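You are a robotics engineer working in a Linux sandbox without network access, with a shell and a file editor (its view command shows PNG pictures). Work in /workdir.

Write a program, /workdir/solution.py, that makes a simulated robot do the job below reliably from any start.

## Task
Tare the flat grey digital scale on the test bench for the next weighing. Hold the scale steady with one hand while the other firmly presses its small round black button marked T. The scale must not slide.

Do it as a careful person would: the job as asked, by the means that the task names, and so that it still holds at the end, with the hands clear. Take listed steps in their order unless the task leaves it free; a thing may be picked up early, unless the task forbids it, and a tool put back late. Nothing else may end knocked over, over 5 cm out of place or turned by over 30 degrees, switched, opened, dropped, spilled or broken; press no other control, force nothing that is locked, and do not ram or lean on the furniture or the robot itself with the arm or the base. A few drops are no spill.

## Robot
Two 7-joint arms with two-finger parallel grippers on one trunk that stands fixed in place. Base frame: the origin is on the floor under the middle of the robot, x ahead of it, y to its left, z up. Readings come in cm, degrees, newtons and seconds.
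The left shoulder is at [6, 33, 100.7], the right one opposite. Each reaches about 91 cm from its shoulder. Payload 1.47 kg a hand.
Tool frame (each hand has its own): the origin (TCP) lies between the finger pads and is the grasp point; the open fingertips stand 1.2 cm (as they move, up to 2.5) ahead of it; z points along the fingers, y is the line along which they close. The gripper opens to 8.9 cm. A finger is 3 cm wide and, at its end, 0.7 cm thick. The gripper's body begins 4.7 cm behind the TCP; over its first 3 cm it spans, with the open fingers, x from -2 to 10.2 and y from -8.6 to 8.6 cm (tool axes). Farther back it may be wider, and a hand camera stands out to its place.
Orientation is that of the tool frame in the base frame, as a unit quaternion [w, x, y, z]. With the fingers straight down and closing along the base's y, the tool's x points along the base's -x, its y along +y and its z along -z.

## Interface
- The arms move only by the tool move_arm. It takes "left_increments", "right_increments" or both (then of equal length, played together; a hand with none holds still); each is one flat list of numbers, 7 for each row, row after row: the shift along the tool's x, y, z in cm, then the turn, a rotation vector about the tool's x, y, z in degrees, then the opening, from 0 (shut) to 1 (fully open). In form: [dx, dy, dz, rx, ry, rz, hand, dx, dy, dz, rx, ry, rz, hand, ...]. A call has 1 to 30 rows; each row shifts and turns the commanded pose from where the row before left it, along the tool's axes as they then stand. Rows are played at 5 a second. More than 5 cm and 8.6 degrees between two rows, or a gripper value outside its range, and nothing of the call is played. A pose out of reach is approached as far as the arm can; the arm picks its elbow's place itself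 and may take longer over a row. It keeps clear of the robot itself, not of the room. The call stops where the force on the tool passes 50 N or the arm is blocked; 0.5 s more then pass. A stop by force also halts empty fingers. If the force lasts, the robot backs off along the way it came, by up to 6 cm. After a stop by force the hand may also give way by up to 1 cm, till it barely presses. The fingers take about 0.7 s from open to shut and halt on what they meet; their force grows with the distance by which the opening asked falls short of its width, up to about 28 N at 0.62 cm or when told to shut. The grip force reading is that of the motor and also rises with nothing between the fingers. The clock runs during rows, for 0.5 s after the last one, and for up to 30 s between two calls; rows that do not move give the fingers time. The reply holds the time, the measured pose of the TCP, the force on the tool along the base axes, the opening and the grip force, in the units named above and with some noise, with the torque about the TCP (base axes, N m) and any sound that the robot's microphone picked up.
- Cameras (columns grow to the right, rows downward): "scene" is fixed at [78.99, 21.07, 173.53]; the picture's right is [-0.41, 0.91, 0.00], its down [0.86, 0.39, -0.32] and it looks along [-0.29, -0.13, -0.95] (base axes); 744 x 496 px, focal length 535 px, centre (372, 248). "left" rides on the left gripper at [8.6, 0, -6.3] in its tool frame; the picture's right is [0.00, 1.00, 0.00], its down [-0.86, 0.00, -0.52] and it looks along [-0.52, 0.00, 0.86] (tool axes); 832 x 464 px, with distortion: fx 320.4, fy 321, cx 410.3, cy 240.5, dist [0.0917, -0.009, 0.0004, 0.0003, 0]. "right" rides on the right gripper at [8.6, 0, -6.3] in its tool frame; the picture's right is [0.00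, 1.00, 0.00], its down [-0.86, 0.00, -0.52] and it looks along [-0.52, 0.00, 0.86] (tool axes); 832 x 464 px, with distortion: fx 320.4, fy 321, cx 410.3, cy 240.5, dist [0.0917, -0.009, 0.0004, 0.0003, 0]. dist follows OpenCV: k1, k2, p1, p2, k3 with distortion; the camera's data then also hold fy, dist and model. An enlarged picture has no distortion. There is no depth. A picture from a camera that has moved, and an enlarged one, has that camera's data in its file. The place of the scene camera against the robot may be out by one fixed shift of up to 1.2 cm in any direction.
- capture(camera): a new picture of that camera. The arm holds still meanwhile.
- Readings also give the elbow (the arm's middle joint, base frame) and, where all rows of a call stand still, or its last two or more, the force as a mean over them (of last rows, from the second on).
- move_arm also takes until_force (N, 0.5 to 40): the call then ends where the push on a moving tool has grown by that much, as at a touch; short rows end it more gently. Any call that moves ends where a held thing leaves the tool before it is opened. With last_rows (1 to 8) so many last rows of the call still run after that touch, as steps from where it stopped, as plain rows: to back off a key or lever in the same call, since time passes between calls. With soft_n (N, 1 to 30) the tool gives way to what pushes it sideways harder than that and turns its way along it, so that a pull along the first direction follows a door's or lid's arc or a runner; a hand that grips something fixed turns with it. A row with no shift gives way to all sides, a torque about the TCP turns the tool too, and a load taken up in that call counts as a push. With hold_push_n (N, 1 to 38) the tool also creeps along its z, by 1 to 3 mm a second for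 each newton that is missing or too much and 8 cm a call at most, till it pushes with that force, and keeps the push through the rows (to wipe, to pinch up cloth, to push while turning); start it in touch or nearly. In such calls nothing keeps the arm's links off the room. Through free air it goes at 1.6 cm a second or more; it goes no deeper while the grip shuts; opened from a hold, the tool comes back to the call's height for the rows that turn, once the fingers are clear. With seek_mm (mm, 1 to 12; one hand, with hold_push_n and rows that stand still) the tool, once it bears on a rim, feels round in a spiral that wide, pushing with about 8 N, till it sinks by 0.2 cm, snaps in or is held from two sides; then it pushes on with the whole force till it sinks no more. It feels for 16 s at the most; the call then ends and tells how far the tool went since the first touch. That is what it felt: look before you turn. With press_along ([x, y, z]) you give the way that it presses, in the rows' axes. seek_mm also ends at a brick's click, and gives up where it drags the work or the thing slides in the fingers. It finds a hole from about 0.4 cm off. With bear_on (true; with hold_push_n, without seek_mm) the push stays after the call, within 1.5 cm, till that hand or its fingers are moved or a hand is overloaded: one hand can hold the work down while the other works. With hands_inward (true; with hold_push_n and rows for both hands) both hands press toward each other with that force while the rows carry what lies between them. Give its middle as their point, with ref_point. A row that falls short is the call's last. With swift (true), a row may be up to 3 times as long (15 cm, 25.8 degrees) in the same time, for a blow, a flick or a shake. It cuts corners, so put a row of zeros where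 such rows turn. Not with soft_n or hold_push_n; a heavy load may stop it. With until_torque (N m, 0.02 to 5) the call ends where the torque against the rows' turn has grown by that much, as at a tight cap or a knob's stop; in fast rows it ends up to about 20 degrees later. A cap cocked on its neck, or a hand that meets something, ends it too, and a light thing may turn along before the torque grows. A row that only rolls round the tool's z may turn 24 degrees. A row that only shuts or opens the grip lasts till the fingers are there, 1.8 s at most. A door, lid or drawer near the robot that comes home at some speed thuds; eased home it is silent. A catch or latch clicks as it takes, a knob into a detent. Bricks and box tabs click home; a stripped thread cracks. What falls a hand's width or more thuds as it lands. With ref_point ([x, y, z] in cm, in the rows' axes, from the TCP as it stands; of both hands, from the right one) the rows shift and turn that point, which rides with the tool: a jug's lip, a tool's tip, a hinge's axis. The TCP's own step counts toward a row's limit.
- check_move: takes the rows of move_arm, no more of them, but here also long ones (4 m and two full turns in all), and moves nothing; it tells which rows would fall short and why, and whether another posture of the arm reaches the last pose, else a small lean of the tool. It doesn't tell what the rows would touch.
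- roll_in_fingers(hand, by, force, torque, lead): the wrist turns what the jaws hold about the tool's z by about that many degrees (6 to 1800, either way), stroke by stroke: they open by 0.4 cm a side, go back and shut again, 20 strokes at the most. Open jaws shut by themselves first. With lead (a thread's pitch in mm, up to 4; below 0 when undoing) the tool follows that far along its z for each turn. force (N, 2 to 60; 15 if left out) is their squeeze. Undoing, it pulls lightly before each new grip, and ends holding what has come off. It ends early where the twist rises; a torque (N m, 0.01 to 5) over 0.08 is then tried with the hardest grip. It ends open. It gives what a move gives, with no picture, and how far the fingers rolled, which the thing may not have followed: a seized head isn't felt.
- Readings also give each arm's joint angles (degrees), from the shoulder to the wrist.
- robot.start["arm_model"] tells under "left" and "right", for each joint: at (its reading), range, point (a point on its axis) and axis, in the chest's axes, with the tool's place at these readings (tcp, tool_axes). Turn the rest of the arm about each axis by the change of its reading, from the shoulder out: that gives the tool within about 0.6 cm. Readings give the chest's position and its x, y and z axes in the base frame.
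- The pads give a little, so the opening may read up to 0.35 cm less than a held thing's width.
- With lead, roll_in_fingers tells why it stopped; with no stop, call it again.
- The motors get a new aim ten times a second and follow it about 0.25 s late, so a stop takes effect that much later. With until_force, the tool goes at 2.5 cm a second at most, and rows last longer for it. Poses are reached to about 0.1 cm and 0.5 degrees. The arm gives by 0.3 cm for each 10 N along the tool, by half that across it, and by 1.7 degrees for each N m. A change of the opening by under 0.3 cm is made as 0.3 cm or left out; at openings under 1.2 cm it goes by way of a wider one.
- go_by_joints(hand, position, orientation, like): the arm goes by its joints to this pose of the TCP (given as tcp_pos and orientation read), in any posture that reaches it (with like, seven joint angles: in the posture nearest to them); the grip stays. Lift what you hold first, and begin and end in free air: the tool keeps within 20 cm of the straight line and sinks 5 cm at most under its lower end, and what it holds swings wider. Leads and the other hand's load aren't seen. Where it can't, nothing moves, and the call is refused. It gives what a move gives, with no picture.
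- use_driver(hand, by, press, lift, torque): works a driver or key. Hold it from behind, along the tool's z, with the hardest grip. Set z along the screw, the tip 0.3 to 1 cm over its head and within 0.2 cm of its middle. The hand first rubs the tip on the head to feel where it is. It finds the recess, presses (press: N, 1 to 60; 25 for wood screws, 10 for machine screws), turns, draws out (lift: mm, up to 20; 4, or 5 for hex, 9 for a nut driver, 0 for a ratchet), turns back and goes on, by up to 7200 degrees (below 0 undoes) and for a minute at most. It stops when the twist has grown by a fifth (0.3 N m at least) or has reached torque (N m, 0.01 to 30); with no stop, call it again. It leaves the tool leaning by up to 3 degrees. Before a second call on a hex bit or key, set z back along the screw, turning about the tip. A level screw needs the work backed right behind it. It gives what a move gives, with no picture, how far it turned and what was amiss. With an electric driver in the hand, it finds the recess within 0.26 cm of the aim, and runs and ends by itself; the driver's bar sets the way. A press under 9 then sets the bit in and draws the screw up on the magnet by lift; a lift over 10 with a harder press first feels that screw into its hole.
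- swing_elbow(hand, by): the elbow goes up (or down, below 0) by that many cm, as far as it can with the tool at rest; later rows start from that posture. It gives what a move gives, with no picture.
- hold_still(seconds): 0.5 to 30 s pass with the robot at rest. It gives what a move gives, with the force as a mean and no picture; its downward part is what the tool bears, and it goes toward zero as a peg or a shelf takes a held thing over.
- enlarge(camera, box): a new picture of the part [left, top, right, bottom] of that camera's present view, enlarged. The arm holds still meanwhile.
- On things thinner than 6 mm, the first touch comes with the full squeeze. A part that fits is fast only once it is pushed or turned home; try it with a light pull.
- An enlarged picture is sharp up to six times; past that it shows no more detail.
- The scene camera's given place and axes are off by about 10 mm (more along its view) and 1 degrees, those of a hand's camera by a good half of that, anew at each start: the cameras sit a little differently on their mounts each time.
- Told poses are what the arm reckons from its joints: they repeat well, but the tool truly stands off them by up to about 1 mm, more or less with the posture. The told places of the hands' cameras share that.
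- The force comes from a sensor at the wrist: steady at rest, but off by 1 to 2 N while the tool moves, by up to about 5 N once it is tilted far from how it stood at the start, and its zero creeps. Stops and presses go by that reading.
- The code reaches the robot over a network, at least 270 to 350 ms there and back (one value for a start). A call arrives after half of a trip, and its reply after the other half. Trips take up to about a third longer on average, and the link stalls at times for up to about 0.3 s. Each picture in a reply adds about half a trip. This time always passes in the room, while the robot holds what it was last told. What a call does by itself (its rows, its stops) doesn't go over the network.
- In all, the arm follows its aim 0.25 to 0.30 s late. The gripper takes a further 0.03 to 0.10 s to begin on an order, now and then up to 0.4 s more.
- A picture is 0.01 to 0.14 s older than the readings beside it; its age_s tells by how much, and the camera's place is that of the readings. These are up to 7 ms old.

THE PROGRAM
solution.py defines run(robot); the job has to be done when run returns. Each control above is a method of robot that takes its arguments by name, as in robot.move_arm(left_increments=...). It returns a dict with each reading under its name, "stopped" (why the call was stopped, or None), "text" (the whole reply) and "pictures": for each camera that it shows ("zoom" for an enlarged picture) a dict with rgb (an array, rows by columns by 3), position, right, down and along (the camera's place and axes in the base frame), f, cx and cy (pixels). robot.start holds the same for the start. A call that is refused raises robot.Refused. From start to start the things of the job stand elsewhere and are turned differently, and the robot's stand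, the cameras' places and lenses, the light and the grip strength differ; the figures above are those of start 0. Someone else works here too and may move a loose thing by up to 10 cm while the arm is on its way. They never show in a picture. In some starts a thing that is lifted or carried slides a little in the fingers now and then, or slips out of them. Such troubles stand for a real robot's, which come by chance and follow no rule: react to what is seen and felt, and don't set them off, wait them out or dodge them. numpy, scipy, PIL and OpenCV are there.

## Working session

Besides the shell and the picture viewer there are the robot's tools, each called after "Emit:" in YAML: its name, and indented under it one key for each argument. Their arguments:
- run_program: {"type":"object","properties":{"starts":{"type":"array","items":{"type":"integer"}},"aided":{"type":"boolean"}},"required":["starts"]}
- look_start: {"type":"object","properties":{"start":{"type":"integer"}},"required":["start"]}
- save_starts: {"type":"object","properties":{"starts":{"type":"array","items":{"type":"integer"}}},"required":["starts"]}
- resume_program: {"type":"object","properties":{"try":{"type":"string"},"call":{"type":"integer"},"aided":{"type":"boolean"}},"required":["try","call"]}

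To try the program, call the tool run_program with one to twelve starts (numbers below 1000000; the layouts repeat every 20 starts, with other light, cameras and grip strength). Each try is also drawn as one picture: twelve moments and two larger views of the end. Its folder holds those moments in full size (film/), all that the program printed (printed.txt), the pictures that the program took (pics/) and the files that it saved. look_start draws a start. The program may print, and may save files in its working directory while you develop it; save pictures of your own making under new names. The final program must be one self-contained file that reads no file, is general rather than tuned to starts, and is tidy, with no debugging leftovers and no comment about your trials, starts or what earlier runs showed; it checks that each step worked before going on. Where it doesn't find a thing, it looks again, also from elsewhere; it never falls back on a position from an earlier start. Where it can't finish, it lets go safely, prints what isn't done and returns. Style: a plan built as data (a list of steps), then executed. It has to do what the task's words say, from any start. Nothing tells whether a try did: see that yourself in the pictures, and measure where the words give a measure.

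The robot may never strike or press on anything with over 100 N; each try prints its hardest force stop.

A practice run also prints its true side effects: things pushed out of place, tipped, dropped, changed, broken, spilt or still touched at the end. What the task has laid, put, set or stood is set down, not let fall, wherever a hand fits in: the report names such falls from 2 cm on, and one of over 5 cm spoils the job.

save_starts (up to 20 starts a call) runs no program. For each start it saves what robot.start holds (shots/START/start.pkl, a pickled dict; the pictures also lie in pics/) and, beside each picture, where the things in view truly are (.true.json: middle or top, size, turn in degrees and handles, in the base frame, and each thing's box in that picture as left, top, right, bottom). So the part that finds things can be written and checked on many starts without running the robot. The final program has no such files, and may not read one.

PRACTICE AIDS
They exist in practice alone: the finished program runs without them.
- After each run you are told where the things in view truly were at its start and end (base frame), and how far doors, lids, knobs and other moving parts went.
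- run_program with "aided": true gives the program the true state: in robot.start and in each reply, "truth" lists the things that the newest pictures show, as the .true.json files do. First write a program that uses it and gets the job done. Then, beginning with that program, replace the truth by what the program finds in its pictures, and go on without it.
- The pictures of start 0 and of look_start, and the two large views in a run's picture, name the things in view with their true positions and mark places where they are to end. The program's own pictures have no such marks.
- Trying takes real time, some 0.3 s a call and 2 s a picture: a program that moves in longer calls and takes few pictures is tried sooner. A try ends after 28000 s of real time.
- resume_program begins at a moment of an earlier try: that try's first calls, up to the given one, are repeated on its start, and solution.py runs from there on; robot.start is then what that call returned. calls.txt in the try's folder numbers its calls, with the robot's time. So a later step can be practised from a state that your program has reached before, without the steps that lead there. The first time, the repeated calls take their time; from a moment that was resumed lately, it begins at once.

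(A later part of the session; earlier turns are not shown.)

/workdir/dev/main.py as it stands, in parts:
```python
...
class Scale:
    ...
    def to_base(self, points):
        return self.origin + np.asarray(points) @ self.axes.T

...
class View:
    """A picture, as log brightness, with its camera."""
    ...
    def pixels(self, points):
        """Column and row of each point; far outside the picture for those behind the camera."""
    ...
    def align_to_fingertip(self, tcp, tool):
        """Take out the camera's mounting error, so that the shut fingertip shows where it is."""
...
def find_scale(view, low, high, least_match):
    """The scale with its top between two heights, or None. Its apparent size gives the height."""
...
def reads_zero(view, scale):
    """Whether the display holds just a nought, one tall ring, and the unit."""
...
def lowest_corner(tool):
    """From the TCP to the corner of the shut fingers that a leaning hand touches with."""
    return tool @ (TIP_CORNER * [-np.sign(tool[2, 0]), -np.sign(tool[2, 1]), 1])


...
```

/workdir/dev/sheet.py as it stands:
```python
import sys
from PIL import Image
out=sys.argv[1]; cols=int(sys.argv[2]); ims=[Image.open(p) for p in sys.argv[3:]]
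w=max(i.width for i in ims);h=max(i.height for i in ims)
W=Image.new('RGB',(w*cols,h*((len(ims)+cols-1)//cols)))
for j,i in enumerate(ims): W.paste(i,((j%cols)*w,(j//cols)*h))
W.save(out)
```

Emit:
run_program:
  starts: [19,20,22,23,24,25,26,27,28,30,31,32]

```text
start 19: the program ran to its end; ended at 43 s after 23 calls; force stops 0; side effects: none; picture: runs/013_start19/film.png
truly, at the start (base frame, cm): digital scale middle [69.0, 2.0, 88.9], turned -90.0 degrees; digital scale tare button middle [60.4, -3.5, 89.9], slid to -0.0 (shut 0.0, open 0.2); red tray middle [60.8, 24.0, 89.2], turned -90.0 degrees; route card middle [60.8, -20.0, 88.0], turned -88.0 degrees; green tray middle [60.8, 42.0, 89.2], turned -90.0 degrees
truly, at the end (base frame, cm): digital scale middle [69.0, 2.0, 88.9], turned -90.0 degrees; digital scale tare button middle [60.4, -3.5, 89.9], slid to -0.0 (shut 0.0, open 0.2); red tray middle [60.8, 24.0, 89.2], turned -90.0 degrees; route card middle [60.8, -20.0, 88.0], turned -88.0 degrees; green tray middle [60.8, 42.0, 89.2], turned -90.0 degrees
truly, parts that move: digital scale tare button slides from 0 (shut) to 2 (open) mm: -0 at the start, -0 to 2 on the way, -0 at the end; right bench drawer slides from 0 (shut) to 350 (open) mm: 0 at the start, 0 to 0 on the way, 0 at the end
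STALE looks 0 offset [ -0. -10.   0.]
   look [60.21 -3.53 89.83] 0.0 m0.51 shift 11.63
   look [60.34 -3.48 89.81] 0.1 m0.85 shift 0.14
   look [60.3  -3.48 89.78] 0.1 m0.68 shift 0.04
   look [60.45 -3.51 89.71] -0.1 m0.63 shift 0.18
   look [60.41 -3.49 89.71] 0.1 m0.62 shift 0.07
The scale is tared and shows 0 g.

start 20: the program ran to its end; ended at 47 s after 25 calls; force stops 0; side effects: none; picture: runs/013_start20/film.png
truly, at the start (base frame, cm): digital scale middle [74.0, 7.0, 88.9], turned -90.0 degrees; digital scale tare button middle [65.4, 1.5, 89.9], slid to -0.0 (shut 0.0, open 0.2); red tray middle [65.8, 29.0, 89.2], turned -90.0 degrees; route card middle [65.8, -15.0, 88.0], turned -88.0 degrees
truly, at the end (base frame, cm): digital scale middle [74.0, 7.0, 88.9], turned -90.0 degrees; digital scale tare button middle [65.4, 1.5, 89.9], slid to -0.0 (shut 0.0, open 0.2); red tray middle [65.8, 29.0, 89.2], turned -90.0 degrees; route card middle [65.8, -15.0, 88.0], turned -88.0 degrees
truly, parts that move: digital scale tare button slides from 0 (shut) to 2 (open) mm: -0 at the start, -0 to 2 on the way, -0 at the end; right bench drawer slides from 0 (shut) to 350 (open) mm: 0 at the start, 0 to 0 on the way, 0 at the end
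STALE looks 1 offset [-0.6 10.   0. ]
   look [66.43  1.59 88.97] 0.7 m0.58 shift 9.41
   look [66.26  1.54 89.05] 0.5 m0.87 shift 0.17
   look [66.33  1.58 89.04] 0.1 m0.71 shift 0.15
   look [65.35  1.67 89.75] 0.2 m0.68 shift 1.00
   look [65.41  1.69 89.75] 0.0 m0.68 shift 0.08
The scale is tared and shows 0 g.

start 22: the program ran to its end; ended at 53 s after 31 calls; force stops 0; side effects: none; picture: runs/013_start22/film.png
truly, at the start (base frame, cm): digital scale middle [69.0, 7.0, 88.9], turned -90.0 degrees; digital scale tare button middle [60.4, 1.5, 89.9], slid to -0.0 (shut 0.0, open 0.2); route card middle [60.8, -15.0, 88.0], turned -88.0 degrees; red tray middle [60.8, 29.0, 89.2], turned -90.0 degrees
truly, at the end (base frame, cm): digital scale middle [69.0, 7.0, 88.9], turned -90.0 degrees; digital scale tare button middle [60.4, 1.5, 89.9], slid to -0.0 (shut 0.0, open 0.2); route card middle [60.8, -15.0, 88.0], turned -88.0 degrees; red tray middle [60.8, 29.0, 89.2], turned -90.0 degrees
truly, parts that move: digital scale tare button slides from 0 (shut) to 2 (open) mm: -0 at the start, -0 to 2 on the way, -0 at the end; right bench drawer slides from 0 (shut) to 350 (open) mm: 0 at the start, 0 to 0 on the way, 0 at the end
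STALE looks 2 offset [ 6. -1.  0.]
Could not rest one hand beside the display: the hand cameras do not show the scale
   refind [60.4  1.6 88.8] m0.74
   look [60.85  1.64 89.46] 0.5 m0.83 shift 0.45
   look [60.81  1.61 89.48] 0.3 m0.73 shift 0.05
   look [60.46  1.61 89.71] 0.2 m0.67 shift 0.35
   look [60.57  1.63 89.71] 0.3 m0.67 shift 0.11
The scale is tared and shows 0 g.

start 23: the program ran to its end; ended at 44 s after 25 calls; force stops 0; side effects: none; picture: runs/013_start23/film.png
truly, at the start (base frame, cm): digital scale middle [69.0, 12.0, 88.9], turned -90.0 degrees; digital scale tare button middle [60.4, 6.5, 89.9], slid to -0.0 (shut 0.0, open 0.2); route card middle [60.8, -10.0, 88.0], turned -88.0 degrees; red tray middle [60.8, 34.0, 89.2], turned -90.0 degrees; rag middle [64.8, -38.1, 88.3], its own corners [[52.9, -26.6, 88.1], [53.2, -49.1, 88.1], [76.6, -49.3, 88.1], [76.7, -26.5, 88.2]], 96% lying open
truly, at the end (base frame, cm): digital scale middle [69.0, 12.0, 88.9], turned -90.0 degrees; digital scale tare button middle [60.4, 6.5, 89.9], slid to -0.0 (shut 0.0, open 0.2); route card middle [60.8, -10.0, 88.0], turned -88.0 degrees; red tray middle [60.8, 34.0, 89.2], turned -90.0 degrees; rag middle [64.8, -38.1, 88.3], its own corners [[52.9, -26.6, 88.1], [53.2, -49.1, 88.1], [76.6, -49.3, 88.1], [76.7, -26.5, 88.2]], 96% lying open
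truly, parts that move: digital scale tare button slides from 0 (shut) to 2 (open) mm: -0 at the start, -0 to 2 on the way, -0 at the end; right bench drawer slides from 0 (shut) to 350 (open) mm: 0 at the start, 0 to 0 on the way, 0 at the end
STALE looks 1 offset [ 4.9 -8.7  0. ]
   look [60.42  6.39 89.82] -0.3 m0.73 shift 9.68
   look [60.88  6.7  89.37] 0.2 m0.83 shift 0.55
   look [60.92  6.67 89.34] 0.1 m0.73 shift 0.07
   look [60.25  6.66 89.78] -0.0 m0.67 shift 0.67
   look [60.31  6.65 89.78] -0.2 m0.64 shift 0.09
The scale is tared and shows 0 g.

start 24: the program ran to its end; ended at 41 s after 24 calls; force stops 0; side effects: none; picture: runs/013_start24/film.png
truly, at the start (base frame, cm): digital scale middle [69.0, 2.0, 88.9], turned -90.0 degrees; digital scale tare button middle [60.4, -3.5, 89.9], slid to -0.0 (shut 0.0, open 0.2); route card middle [60.8, -20.0, 88.0], turned -88.0 degrees; red tray middle [60.8, 24.0, 89.2], turned -90.0 degrees
truly, at the end (base frame, cm): digital scale middle [69.0, 2.0, 88.9], turned -90.0 degrees; digital scale tare button middle [60.4, -3.5, 89.9], slid to -0.0 (shut 0.0, open 0.2); route card middle [60.8, -20.0, 88.0], turned -88.0 degrees; red tray middle [60.8, 24.0, 89.2], turned -90.0 degrees
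truly, parts that move: digital scale tare button slides from 0 (shut) to 2 (open) mm: -0 at the start, -0 to 2 on the way, -0 at the end; right bench drawer slides from 0 (shut) to 350 (open) mm: 0 at the start, 0 to 0 on the way, 0 at the end
STALE looks 0 offset [6.  5.8 0. ]
   look [60.42 -3.37 89.66] -0.2 m0.73 shift 7.13
   look [60.37 -3.31 89.74] -0.2 m0.86 shift 0.07
   look [60.37 -3.4  89.69] -0.2 m0.78 shift 0.09
   look [60.34 -3.4  89.71] -0.2 m0.71 shift 0.03
   look [60.38 -3.42 89.71] -0.3 m0.68 shift 0.06
The scale is tared and shows 0 g.

start 25: the program ran to its end; ended at 57 s after 32 calls; force stops 0; side effects: none; picture: runs/013_start25/film.png
truly, at the start (base frame, cm): digital scale middle [69.0, 12.0, 88.9], turned -90.0 degrees; digital scale tare button middle [60.4, 6.5, 89.9], slid to -0.0 (shut 0.0, open 0.2); route card middle [60.8, -10.0, 88.0], turned -88.0 degrees; red tray middle [60.8, 34.0, 89.2], turned -90.0 degrees; green tray middle [60.8, 52.0, 89.2], turned -90.0 degrees; rag middle [64.8, -38.1, 88.3], its own corners [[52.9, -26.6, 88.1], [53.2, -49.1, 88.1], [76.6, -49.3, 88.1], [76.7, -26.5, 88.2]], 96% lying open
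truly, at the end (base frame, cm): digital scale middle [69.0, 12.0, 88.9], turned -90.0 degrees; digital scale tare button middle [60.4, 6.5, 89.9], slid to -0.0 (shut 0.0, open 0.2); route card middle [60.8, -10.0, 88.0], turned -88.0 degrees; red tray middle [60.8, 34.0, 89.2], turned -90.0 degrees; green tray middle [60.8, 52.0, 89.2], turned -90.0 degrees; rag middle [64.8, -38.1, 88.3], its own corners [[52.9, -26.6, 88.1], [53.2, -49.1, 88.1], [76.6, -49.3, 88.1], [76.7, -26.5, 88.2]], 96% lying open
truly, parts that move: digital scale tare button slides from 0 (shut) to 2 (open) mm: -0 at the start, -0 to 2 on the way, -0 at the end; right bench drawer slides from 0 (shut) to 350 (open) mm: 0 at the start, 0 to 0 on the way, 0 at the end
STALE looks 2 offset [ 6.  -7.3  0. ]
   look [60.29  6.41 89.75] 0.7 m0.56 shift 9.57
Could not rest one hand beside the display: the scale is no longer where it was seen
   refind [59.7  7.1 90.6] m0.79
   look [61.24  6.42 89.06] 0.1 m0.84 shift 1.73
   look [61.31  6.53 88.97] -0.1 m0.65 shift 0.17
   look [60.17  6.46 89.75] -0.5 m0.68 shift 1.14
   look [60.19  6.45 89.75] -0.2 m0.59 shift 0.05
The scale is tared and shows 0 g.

start 26: the program ran to its end; ended at 56 s after 31 calls; force stops 0; side effects: none; picture: runs/013_start26/film.png
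truly, at the start (base frame, cm): digital scale middle [69.0, 2.0, 88.9], turned -90.0 degrees; digital scale tare button middle [60.4, -3.5, 89.9], slid to -0.0 (shut 0.0, open 0.2); route card middle [60.8, -20.0, 88.0], turned -88.0 degrees; red tray middle [60.8, 24.0, 89.2], turned -90.0 degrees
truly, at the end (base frame, cm): digital scale middle [69.0, 2.0, 88.9], turned -90.0 degrees; digital scale tare button middle [60.4, -3.5, 89.9], slid to -0.0 (shut 0.0, open 0.2); route card middle [60.8, -20.0, 88.0], turned -88.0 degrees; red tray middle [60.8, 24.0, 89.2], turned -90.0 degrees
truly, parts that move: digital scale tare button slides from 0 (shut) to 2 (open) mm: -0 at the start, -0 to 2 on the way, -0 at the end; right bench drawer slides from 0 (shut) to 350 (open) mm: 0 at the start, 0 to 0 on the way, 0 at the end
STALE looks 2 offset [-9.2 -3.9  0. ]
   look [62.84 -3.62 87.88] -2.2 m0.67 shift 11.42
Could not rest one hand beside the display: the scale is no longer where it was seen
   refind [61.2 -3.3 89.5] m0.87
   look [61.41 -3.39 88.88] -0.4 m0.84 shift 0.25
   look [61.53 -3.42 88.96] -0.5 m0.76 shift 0.13
   look [60.56 -3.37 89.66] -0.6 m0.69 shift 0.97
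   look [60.58 -3.37 89.66] -0.7 m0.65 shift 0.02
The scale is tared and shows 0 g.

start 27: the program ran to its end; ended at 59 s after 32 calls; force stops 0; side effects: none; picture: runs/013_start27/film.png
truly, at the start (base frame, cm): digital scale middle [74.0, -3.0, 88.9], turned -90.0 degrees; digital scale tare button middle [65.4, -8.5, 89.9], slid to -0.0 (shut 0.0, open 0.2); route card middle [65.8, -25.0, 88.0], turned -88.0 degrees; red tray middle [65.8, 19.0, 89.2], turned -90.0 degrees
truly, at the end (base frame, cm): digital scale middle [74.0, -3.0, 88.9], turned -90.0 degrees; digital scale tare button middle [65.4, -8.5, 89.9], slid to -0.0 (shut 0.0, open 0.2); route card middle [65.8, -25.0, 88.0], turned -88.0 degrees; red tray middle [65.8, 19.0, 89.2], turned -90.0 degrees
truly, parts that move: digital scale tare button slides from 0 (shut) to 2 (open) mm: -0 at the start, -0 to 2 on the way, -0 at the end; right bench drawer slides from 0 (shut) to 350 (open) mm: 0 at the start, 0 to 0 on the way, 0 at the end
STALE looks 2 offset [ 1.3 -9.9  0. ]
   look [65.29 -8.36 89.65] 0.2 m0.45 shift 10.73
Could not rest one hand beside the display: the scale is no longer where it was seen
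   refind [65.7 -8.7 90.1] m0.68
   look [66.34 -8.63 89.03] -0.0 m0.82 shift 0.65
   look [66.28 -8.58 89.04] -0.3 m0.71 shift 0.07
   look [65.49 -8.46 89.64] -0.3 m0.68 shift 0.81
   look [65.53 -8.47 89.64] -0.4 m0.60 shift 0.07
The scale is tared and shows 0 g.

start 28: the program ran to its end; ended at 45 s after 24 calls; force stops 0; side effects: none; picture: runs/013_start28/film.png
truly, at the start (base frame, cm): digital scale middle [69.0, 7.0, 88.9], turned -90.0 degrees; digital scale tare button middle [60.4, 1.5, 89.9], slid to -0.0 (shut 0.0, open 0.2); route card middle [60.8, -15.0, 88.0], turned -88.0 degrees; red tray middle [60.8, 29.0, 89.2], turned -90.0 degrees
truly, at the end (base frame, cm): digital scale middle [69.0, 7.0, 88.9], turned -90.0 degrees; digital scale tare button middle [60.4, 1.5, 89.9], slid to -0.0 (shut 0.0, open 0.2); route card middle [60.8, -15.0, 88.0], turned -88.0 degrees; red tray middle [60.8, 29.0, 89.2], turned -90.0 degrees
truly, parts that move: digital scale tare button slides from 0 (shut) to 2 (open) mm: -0 at the start, -0 to 2 on the way, -0 at the end; right bench drawer slides from 0 (shut) to 350 (open) mm: 0 at the start, 0 to 0 on the way, 0 at the end
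STALE looks 1 offset [6.  4.3 0. ]
   look [60.56  1.57 89.49] 0.1 m0.62 shift 8.28
   look [60.44  1.6  89.48] -0.1 m0.85 shift 0.12
   look [60.58  1.57 89.57] 0.1 m0.68 shift 0.14
   look [60.37  1.57 89.73] -0.1 m0.65 shift 0.21
   look [60.42  1.6  89.73] -1.0 m0.62 shift 0.22
The scale is tared and shows 0 g.

start 30: the program ran to its end; ended at 54 s after 31 calls; force stops 0; side effects: none; picture: runs/013_start30/film.png
truly, at the start (base frame, cm): digital scale middle [69.0, 12.0, 88.9], turned -90.0 degrees; digital scale tare button middle [60.4, 6.5, 89.9], slid to -0.0 (shut 0.0, open 0.2); route card middle [60.8, -10.0, 88.0], turned -88.0 degrees; red tray middle [60.8, 34.0, 89.2], turned -90.0 degrees
truly, at the end (base frame, cm): digital scale middle [69.0, 12.0, 88.9], turned -90.0 degrees; digital scale tare button middle [60.4, 6.5, 89.9], slid to -0.0 (shut 0.0, open 0.2); route card middle [60.8, -10.0, 88.0], turned -88.0 degrees; red tray middle [60.8, 34.0, 89.2], turned -90.0 degrees
truly, parts that move: digital scale tare button slides from 0 (shut) to 2 (open) mm: -0 at the start, -0 to 2 on the way, -0 at the end; right bench drawer slides from 0 (shut) to 350 (open) mm: 0 at the start, 0 to 0 on the way, 0 at the end
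STALE looks 2 offset [-2.2 -9.8  0. ]
Could not rest one hand beside the display: the hand cameras do not show the scale
   refind [59.4  6.4 90.6] m0.63
   look [59.39  6.49 90.51] -0.5 m0.88 shift 0.18
   look [59.33  6.62 90.39] -0.8 m0.67 shift 0.14
   look [60.36  6.57 89.72] -0.9 m0.63 shift 1.06
   look [60.47  6.62 89.72] -0.9 m0.64 shift 0.12
The scale is tared and shows 0 g.

start 31: the program ran to its end; ended at 42 s after 24 calls; force stops 0; side effects: none; picture: runs/013_start31/film.png
truly, at the start (base frame, cm): digital scale middle [69.0, 7.0, 88.9], turned -90.0 degrees; digital scale tare button middle [60.4, 1.5, 89.9], slid to -0.0 (shut 0.0, open 0.2); red tray middle [60.8, 29.0, 89.2], turned -90.0 degrees; route card middle [60.8, -15.0, 88.0], turned -88.0 degrees; green tray middle [60.8, 47.0, 89.2], turned -90.0 degrees
truly, at the end (base frame, cm): digital scale middle [69.0, 7.0, 88.9], turned -90.0 degrees; digital scale tare button middle [60.4, 1.5, 89.9], slid to -0.0 (shut 0.0, open 0.2); red tray middle [60.8, 29.0, 89.2], turned -90.0 degrees; route card middle [60.8, -15.0, 88.0], turned -88.0 degrees; green tray middle [60.8, 47.0, 89.2], turned -90.0 degrees
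truly, parts that move: digital scale tare button slides from 0 (shut) to 2 (open) mm: -0 at the start, -0 to 2 on the way, -0 at the end; right bench drawer slides from 0 (shut) to 350 (open) mm: 0 at the start, 0 to 0 on the way, 0 at the end
STALE looks 1 offset [-1.3  9.9  0. ]
   look [60.58  1.53 89.53] -0.4 m0.62 shift 9.66
   look [60.64  1.55 89.48] -0.4 m0.86 shift 0.07
   look [60.67  1.65 89.52] -0.9 m0.67 shift 0.16
   look [60.32  1.6  89.71] -0.9 m0.65 shift 0.37
   look [60.31  1.61 89.71] -0.7 m0.64 shift 0.04
The scale is tared and shows 0 g.

start 32: the program ran to its end; ended at 52 s after 28 calls; force stops 0; side effects: none; picture: runs/013_start32/film.png
truly, at the start (base frame, cm): digital scale middle [74.0, 7.0, 88.9], turned -90.0 degrees; digital scale tare button middle [65.4, 1.5, 89.9], slid to -0.0 (shut 0.0, open 0.2); route card middle [65.8, -15.0, 88.0], turned -88.0 degrees; red tray middle [65.8, 29.0, 89.2], turned -90.0 degrees
truly, at the end (base frame, cm): digital scale middle [74.0, 7.0, 88.9], turned -90.0 degrees; digital scale tare button middle [65.4, 1.5, 89.9], slid to -0.0 (shut 0.0, open 0.2); route card middle [65.8, -15.0, 88.0], turned -88.0 degrees; red tray middle [65.8, 29.0, 89.2], turned -90.0 degrees
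truly, parts that move: digital scale tare button slides from 0 (shut) to 2 (open) mm: -0 at the start, -0 to 2 on the way, -0 at the end; right bench drawer slides from 0 (shut) to 350 (open) mm: 0 at the start, 0 to 0 on the way, 0 at the end
STALE looks 0 offset [1.9 9.8 0. ]
   look [66.08  1.42 88.88] 0.4 m0.85 shift 10.86
   look [66.13  1.5  88.84] 0.0 m0.85 shift 0.16
   look [66.18  1.52 89.08] -1.2 m0.61 shift 0.30
   look [64.96  1.62 89.82] 0.3 m0.54 shift 1.52
   look [65.21  1.62 89.81] -1.4 m0.62 shift 0.57
   look [65.1   1.59 89.81] -1.3 m0.62 shift 0.13
The scale is tared and shows 0 g.
```

```bash
cd /workdir; ls runs/013_start32/pics/*.png; python3 dev/sheet.py pics/a.png 2 $(ls runs/013_start32/pics/*_right.png | tail -6)
```

```text
runs/013_start32/pics/000_left.png
runs/013_start32/pics/000_right.png
runs/013_start32/pics/000_scene.png
runs/013_start32/pics/001_scene.png
runs/013_start32/pics/002_left.png
runs/013_start32/pics/003_right.png
runs/013_start32/pics/006_right.png
runs/013_start32/pics/008_right.png
runs/013_start32/pics/011_right.png
runs/013_start32/pics/015_right.png
runs/013_start32/pics/020_right.png
runs/013_start32/pics/023_right.png
runs/013_start32/pics/031_right.png
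```

View /workdir/pics/a.png

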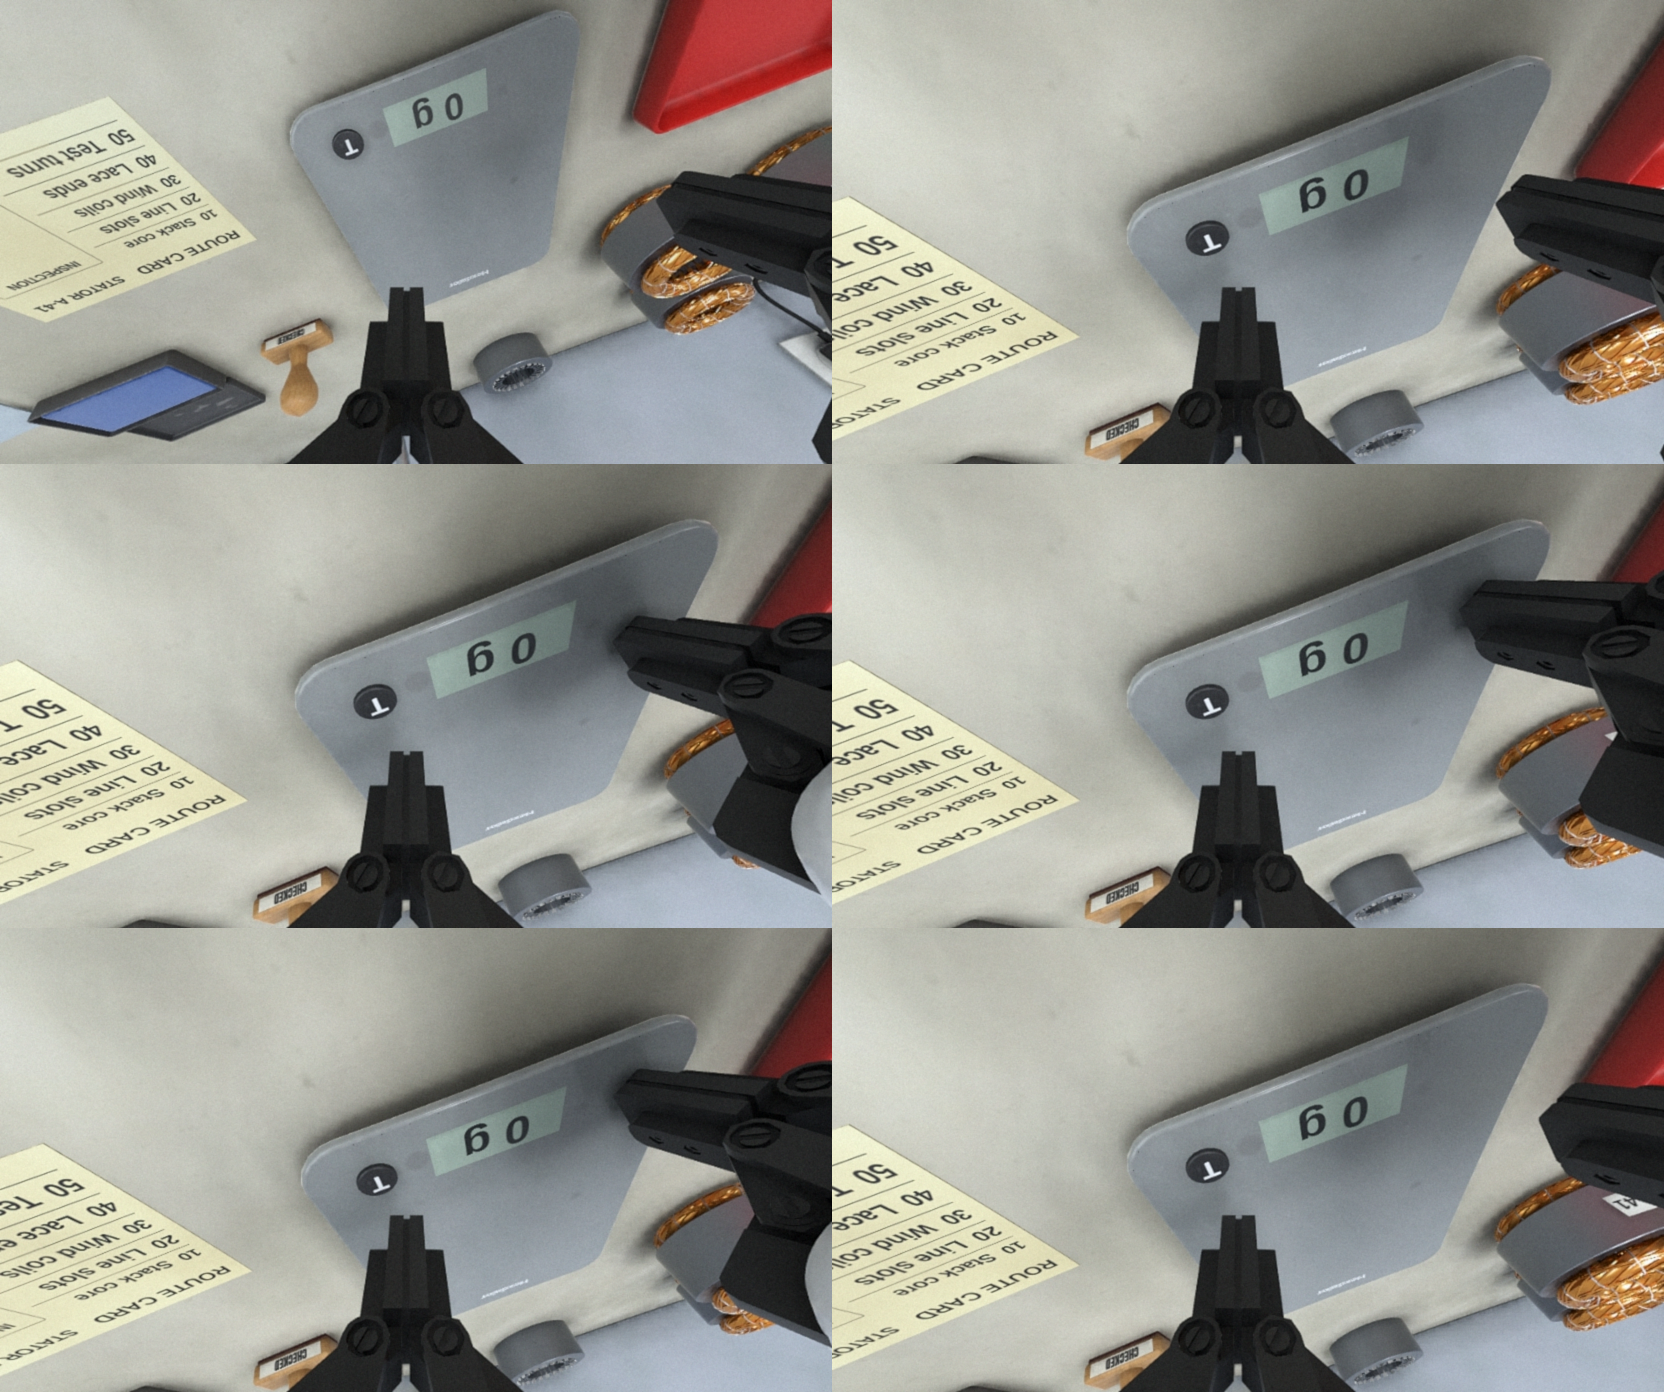

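```bash
cd /workdir; cat runs/013_start32/pics/011_right.json; ls shots/32 shots/32/pics; python3 - <<'EOF'
import json
print(json.load(open('shots/32/pics/000_scene.true.json')))
EOF
nproc
```

```text
{"position": [57.11, 2.41, 98.82], "right": [0.2432, 0.9336, 0.2631], "down": [0.6507, -0.3582, 0.6696], "along": [0.7194, 0.0084, -0.6946], "f": 320.4, "cx": 410.3, "cy": 240.5, "fy": 321.0, "dist": [0.0917, -0.009, 0.0004, 0.0003, 0], "model": "radial", "age_s": 0.108}shots/32:
pics
start.pkl

shots/32/pics:
000_left.json
000_left.png
000_left.true.json
000_right.json
000_right.png
000_right.true.json
000_scene.json
000_scene.png
000_scene.true.json
{'time_s': 0.0, 'things': [{'name': 'digital scale', 'centre': [74.0, 7.0, 88.9], 'size': [17.0, 22.0, 1.8], 'yaw': -90.0, 'tilt': 0, 'foot_top_z': [88.0, 89.8], 'box': [243, 270, 417, 451]}, {'name': 'digital scale tare button', 'centre': [65.4, 1.5, 89.9], 'handles': [[65.4, 1.5, 90.1]], 'moves': 'slides', 'axis': [0.0, 0.0, -1.0], 'now': -0.0, 'shut_open': [0.0, 0.2], 'box': [333, 283, 345, 295]}, {'name': 'route card', 'centre': [65.8, -15.0, 88.0], 'size': [14.8, 10.5, 0.0], 'yaw': -88.0, 'tilt': 0, 'foot_top_z': [88.0, 88.0], 'box': [197, 169, 315, 280]}, {'name': 'red tray', 'centre': [65.8, 29.0, 89.2], 'size': [15.0, 15.0, 2.5], 'yaw': -90.0, 'tilt': 0, 'foot_top_z': [88.0, 90.5], 'box': [413, 342, 555, 487]}]}
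2
```

```bash
cd /workdir; cat > dev/eval_runs.py <<'EOF'
import sys,glob,json,pickle,re,importlib
import numpy as np
from PIL import Image
from scipy.spatial.transform import Rotation
sys.path.insert(0,'dev')
import main as M
def load(p):
    d=json.load(open(p[:-4]+'.json')); d['rgb']=np.array(Image.open(p).convert('RGB')); return d
def mount(n,hand):
    s=pickle.load(open(f'shots/{n}/start.pkl','rb'))
    w,x,y,z=s[f'{hand}_orientation']; R=Rotation.from_quat([x,y,z,w]).as_matrix(); t=np.array(s[f'{hand}_tcp_pos'])
    p=s['pictures'][hand]; C=np.array([p['right'],p['down'],p['along']]).T
    return R.T@(np.array(p['position'])-t), R.T@C
def cases(pattern):
    for d in sorted(glob.glob(pattern)):
        n=int(re.search(r'start(\d+)',d).group(1))
        if n>59: continue
        tr=[t for t in json.load(open(f'shots/{n}/pics/000_scene.true.json'))['things'] if 'button' in t['name']][0]['centre']
        off,Cm=mount(n,'right')
        for p in sorted(glob.glob(d+'/pics/*_right.png')):
            pic=load(p); C=np.array([pic['right'],pic['down'],pic['along']]).T
            tool=C@Cm.T; tcp=np.array(pic['position'])-tool@off
            tip=tcp+M.lowest_corner(tool)
            if tip[2]>94 or np.linalg.norm(tip[:2]-tr[:2])>2.5: continue
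            yield d,p,pic,tcp,tool,np.array(tr)
if __name__=='__main__':
    out={}
    for d,p,pic,tcp,tool,tr in cases(sys.argv[1]):
        v=M.View(pic); ok=v.align_to_fingertip(tcp,tool)
        s=M.find_scale(v,87.2,92.2,M.CLOSE_MATCH)
        if s is None or not ok: print('MISS',p,ok); continue
        z=M.reads_zero(v,s)
        sight=tcp+tool@M.TIP_EDGE-v.position
        o=s.origin+sight*(89.7-s.origin[2])/sight[2]
        out.setdefault(d,[]).append([*(o[:2]-tr[:2]),np.degrees(s.yaw),s.match,z])
    allsp=[]
    for d,a in out.items():
        a=np.array(a); sp=np.ptp(a[:,:3],axis=0); allsp.append([*sp,np.abs(a[:,:2]).max()])
        print(d[5:],len(a),'mean',np.round(a[:,:3].mean(0),2),'spread',np.round(sp,2),'minmatch %.2f'%a[:,3].min(),'zero',a[:,4].astype(int))
    print('mean spread',np.round(np.mean(allsp,0),3),'max',np.round(np.max(allsp,0),2))
EOF
time python3 dev/eval_runs.py 'runs/01[0-3]_*'
```

```text
010_start18 4 mean [-0.19  0.09 -0.32] spread [0.05 0.02 0.13] minmatch 0.61 zero [1 1 1 1]
010_start21 4 mean [-0.01 -0.12 -0.25] spread [0.03 0.04 0.02] minmatch 0.55 zero [1 1 1 1]
010_start29 4 mean [-0.04  0.07  0.17] spread [0.12 0.03 0.28] minmatch 0.53 zero [1 1 1 1]
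010_start7 4 mean [-0.29 -0.01 -0.82] spread [0.05 0.03 0.1 ] minmatch 0.63 zero [1 1 1 1]
011_start18 4 mean [-0.19  0.1  -0.34] spread [0.05 0.02 0.19] minmatch 0.59 zero [1 1 1 1]
011_start21 4 mean [-0.01 -0.11 -0.19] spread [0.03 0.02 0.14] minmatch 0.54 zero [1 1 1 1]
011_start3 4 mean [-0.31 -0.05 -0.64] spread [0.09 0.03 0.07] minmatch 0.58 zero [1 1 1 1]
011_start7 4 mean [-0.27 -0.03 -0.71] spread [0.14 0.05 0.84] minmatch 0.66 zero [1 1 1 1]
012_start1 4 mean [-0.16  0.11 -0.88] spread [0.04 0.01 0.44] minmatch 0.64 zero [1 1 1 1]
012_start10 4 mean [-0.16  0.12 -0.08] spread [0.04 0.05 0.23] minmatch 0.65 zero [1 1 1 1]
012_start11 4 mean [ 0.14 -0.01 -0.84] spread [0.04 0.04 0.39] minmatch 0.61 zero [1 1 1 1]
012_start13 4 mean [-0.2   0.08  0.52] spread [0.05 0.06 0.17] minmatch 0.66 zero [1 1 1 1]
012_start14 4 mean [ 0.16 -0.08 -0.48] spread [0.07 0.02 0.12] minmatch 0.62 zero [1 1 1 1]
012_start15 4 mean [-0.04  0.07 -0.26] spread [0.08 0.03 1.54] minmatch 0.65 zero [1 1 1 1]
012_start16 4 mean [ 0.11  0.03 -0.42] spread [0.02 0.01 0.13] minmatch 0.68 zero [1 1 1 1]
012_start17 4 mean [-0.17  0.19 -1.05] spread [0.04 0.03 0.31] minmatch 0.65 zero [1 1 1 1]
012_start5 4 mean [-0.27  0.14 -0.17] spread [0.91 0.13 0.68] minmatch 0.45 zero [1 0 1 0]
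012_start6 4 mean [-0.14  0.18 -0.07] spread [0.04 0.03 0.1 ] minmatch 0.63 zero [1 1 1 1]
012_start8 4 mean [-0.17  0.08 -0.51] spread [0.02 0.03 0.15] minmatch 0.63 zero [1 1 1 1]
012_start9 4 mean [-0.12  0.07 -0.15] spread [0.07 0.02 0.17] minmatch 0.63 zero [1 1 1 1]
013_start19 4 mean [ 0.03 -0.01 -0.02] spread [0.05 0.03 0.17] minmatch 0.62 zero [1 1 1 1]
013_start20 4 mean [0.03 0.15 0.12] spread [0.02 0.07 0.1 ] minmatch 0.67 zero [1 1 1 1]
013_start22 4 mean [-0.    0.13  0.36] spread [0.07 0.02 0.31] minmatch 0.66 zero [1 1 1 1]
013_start23 4 mean [-0.16  0.17 -0.06] spread [0.05 0.01 0.25] minmatch 0.63 zero [1 1 1 1]
013_start24 4 mean [-0.09  0.12 -0.17] spread [0.08 0.02 0.15] minmatch 0.68 zero [0 0 0 0]
013_start25 4 mean [-0.06 -0.04 -0.24] spread [0.07 0.02 0.24] minmatch 0.58 zero [1 1 1 1]
013_start26 4 mean [ 0.13  0.16 -0.55] spread [0.02 0.02 0.27] minmatch 0.66 zero [1 1 1 1]
013_start27 4 mean [ 0.03  0.09 -0.31] spread [0.02 0.02 0.21] minmatch 0.60 zero [1 1 1 1]
013_start28 4 mean [-0.04  0.09 -0.58] spread [0.02 0.04 0.42] minmatch 0.63 zero [1 1 1 1]
013_start30 4 mean [ 0.04  0.07 -0.85] spread [0.11 0.04 0.23] minmatch 0.63 zero [1 1 1 1]
013_start31 4 mean [-0.07  0.08 -0.82] spread [0.06 0.01 0.13] minmatch 0.63 zero [1 1 1 1]
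013_start32 5 mean [-0.13  0.13 -0.3 ] spread [0.23 0.03 2.12] minmatch 0.54 zero [1 1 0 1 1]
mean spread [0.088 0.033 0.338 0.182] max [0.91 0.13 2.12 0.59]
real	0m54.506s
user	0m41.178s
sys	0m14.305s
```

```bash
cd /workdir; cat > dev/draw_fit.py <<'EOF'
import sys; sys.path.insert(0,'dev')
from eval_runs import *
import cv2
tiles=[]
for pat in sys.argv[1:]:
    for d,p,pic,tcp,tool,tr in list(cases(pat))[-4:]:
        v=M.View(pic); v.align_to_fingertip(tcp,tool); s=M.find_scale(v,87.2,92.2,0.2)
        im=cv2.resize(pic['rgb'],None,fx=1.2,fy=1.2)
        for q in v.pixels(s.to_base(M.EDGE_POINTS)): cv2.circle(im,tuple(np.round((q+.5)*1.2-.5).astype(int)),1,(255,0,0),-1)
        im=im[30:480,320:900].copy()
        cv2.putText(im,f'{p[5:]} z{s.origin[2]:.2f} m{s.match:.2f} {M.reads_zero(v,s)}',(5,15),0,0.45,(0,0,255),1)
        tiles.append(im)
while len(tiles)%4: tiles.append(tiles[0]*0)
Image.fromarray(np.vstack([np.hstack(tiles[i:i+4]) for i in range(0,len(tiles),4)])).save('pics/a.png')
EOF
python3 dev/draw_fit.py runs/012_start5 runs/013_start24 runs/013_start32
```

```text
(no output)
```

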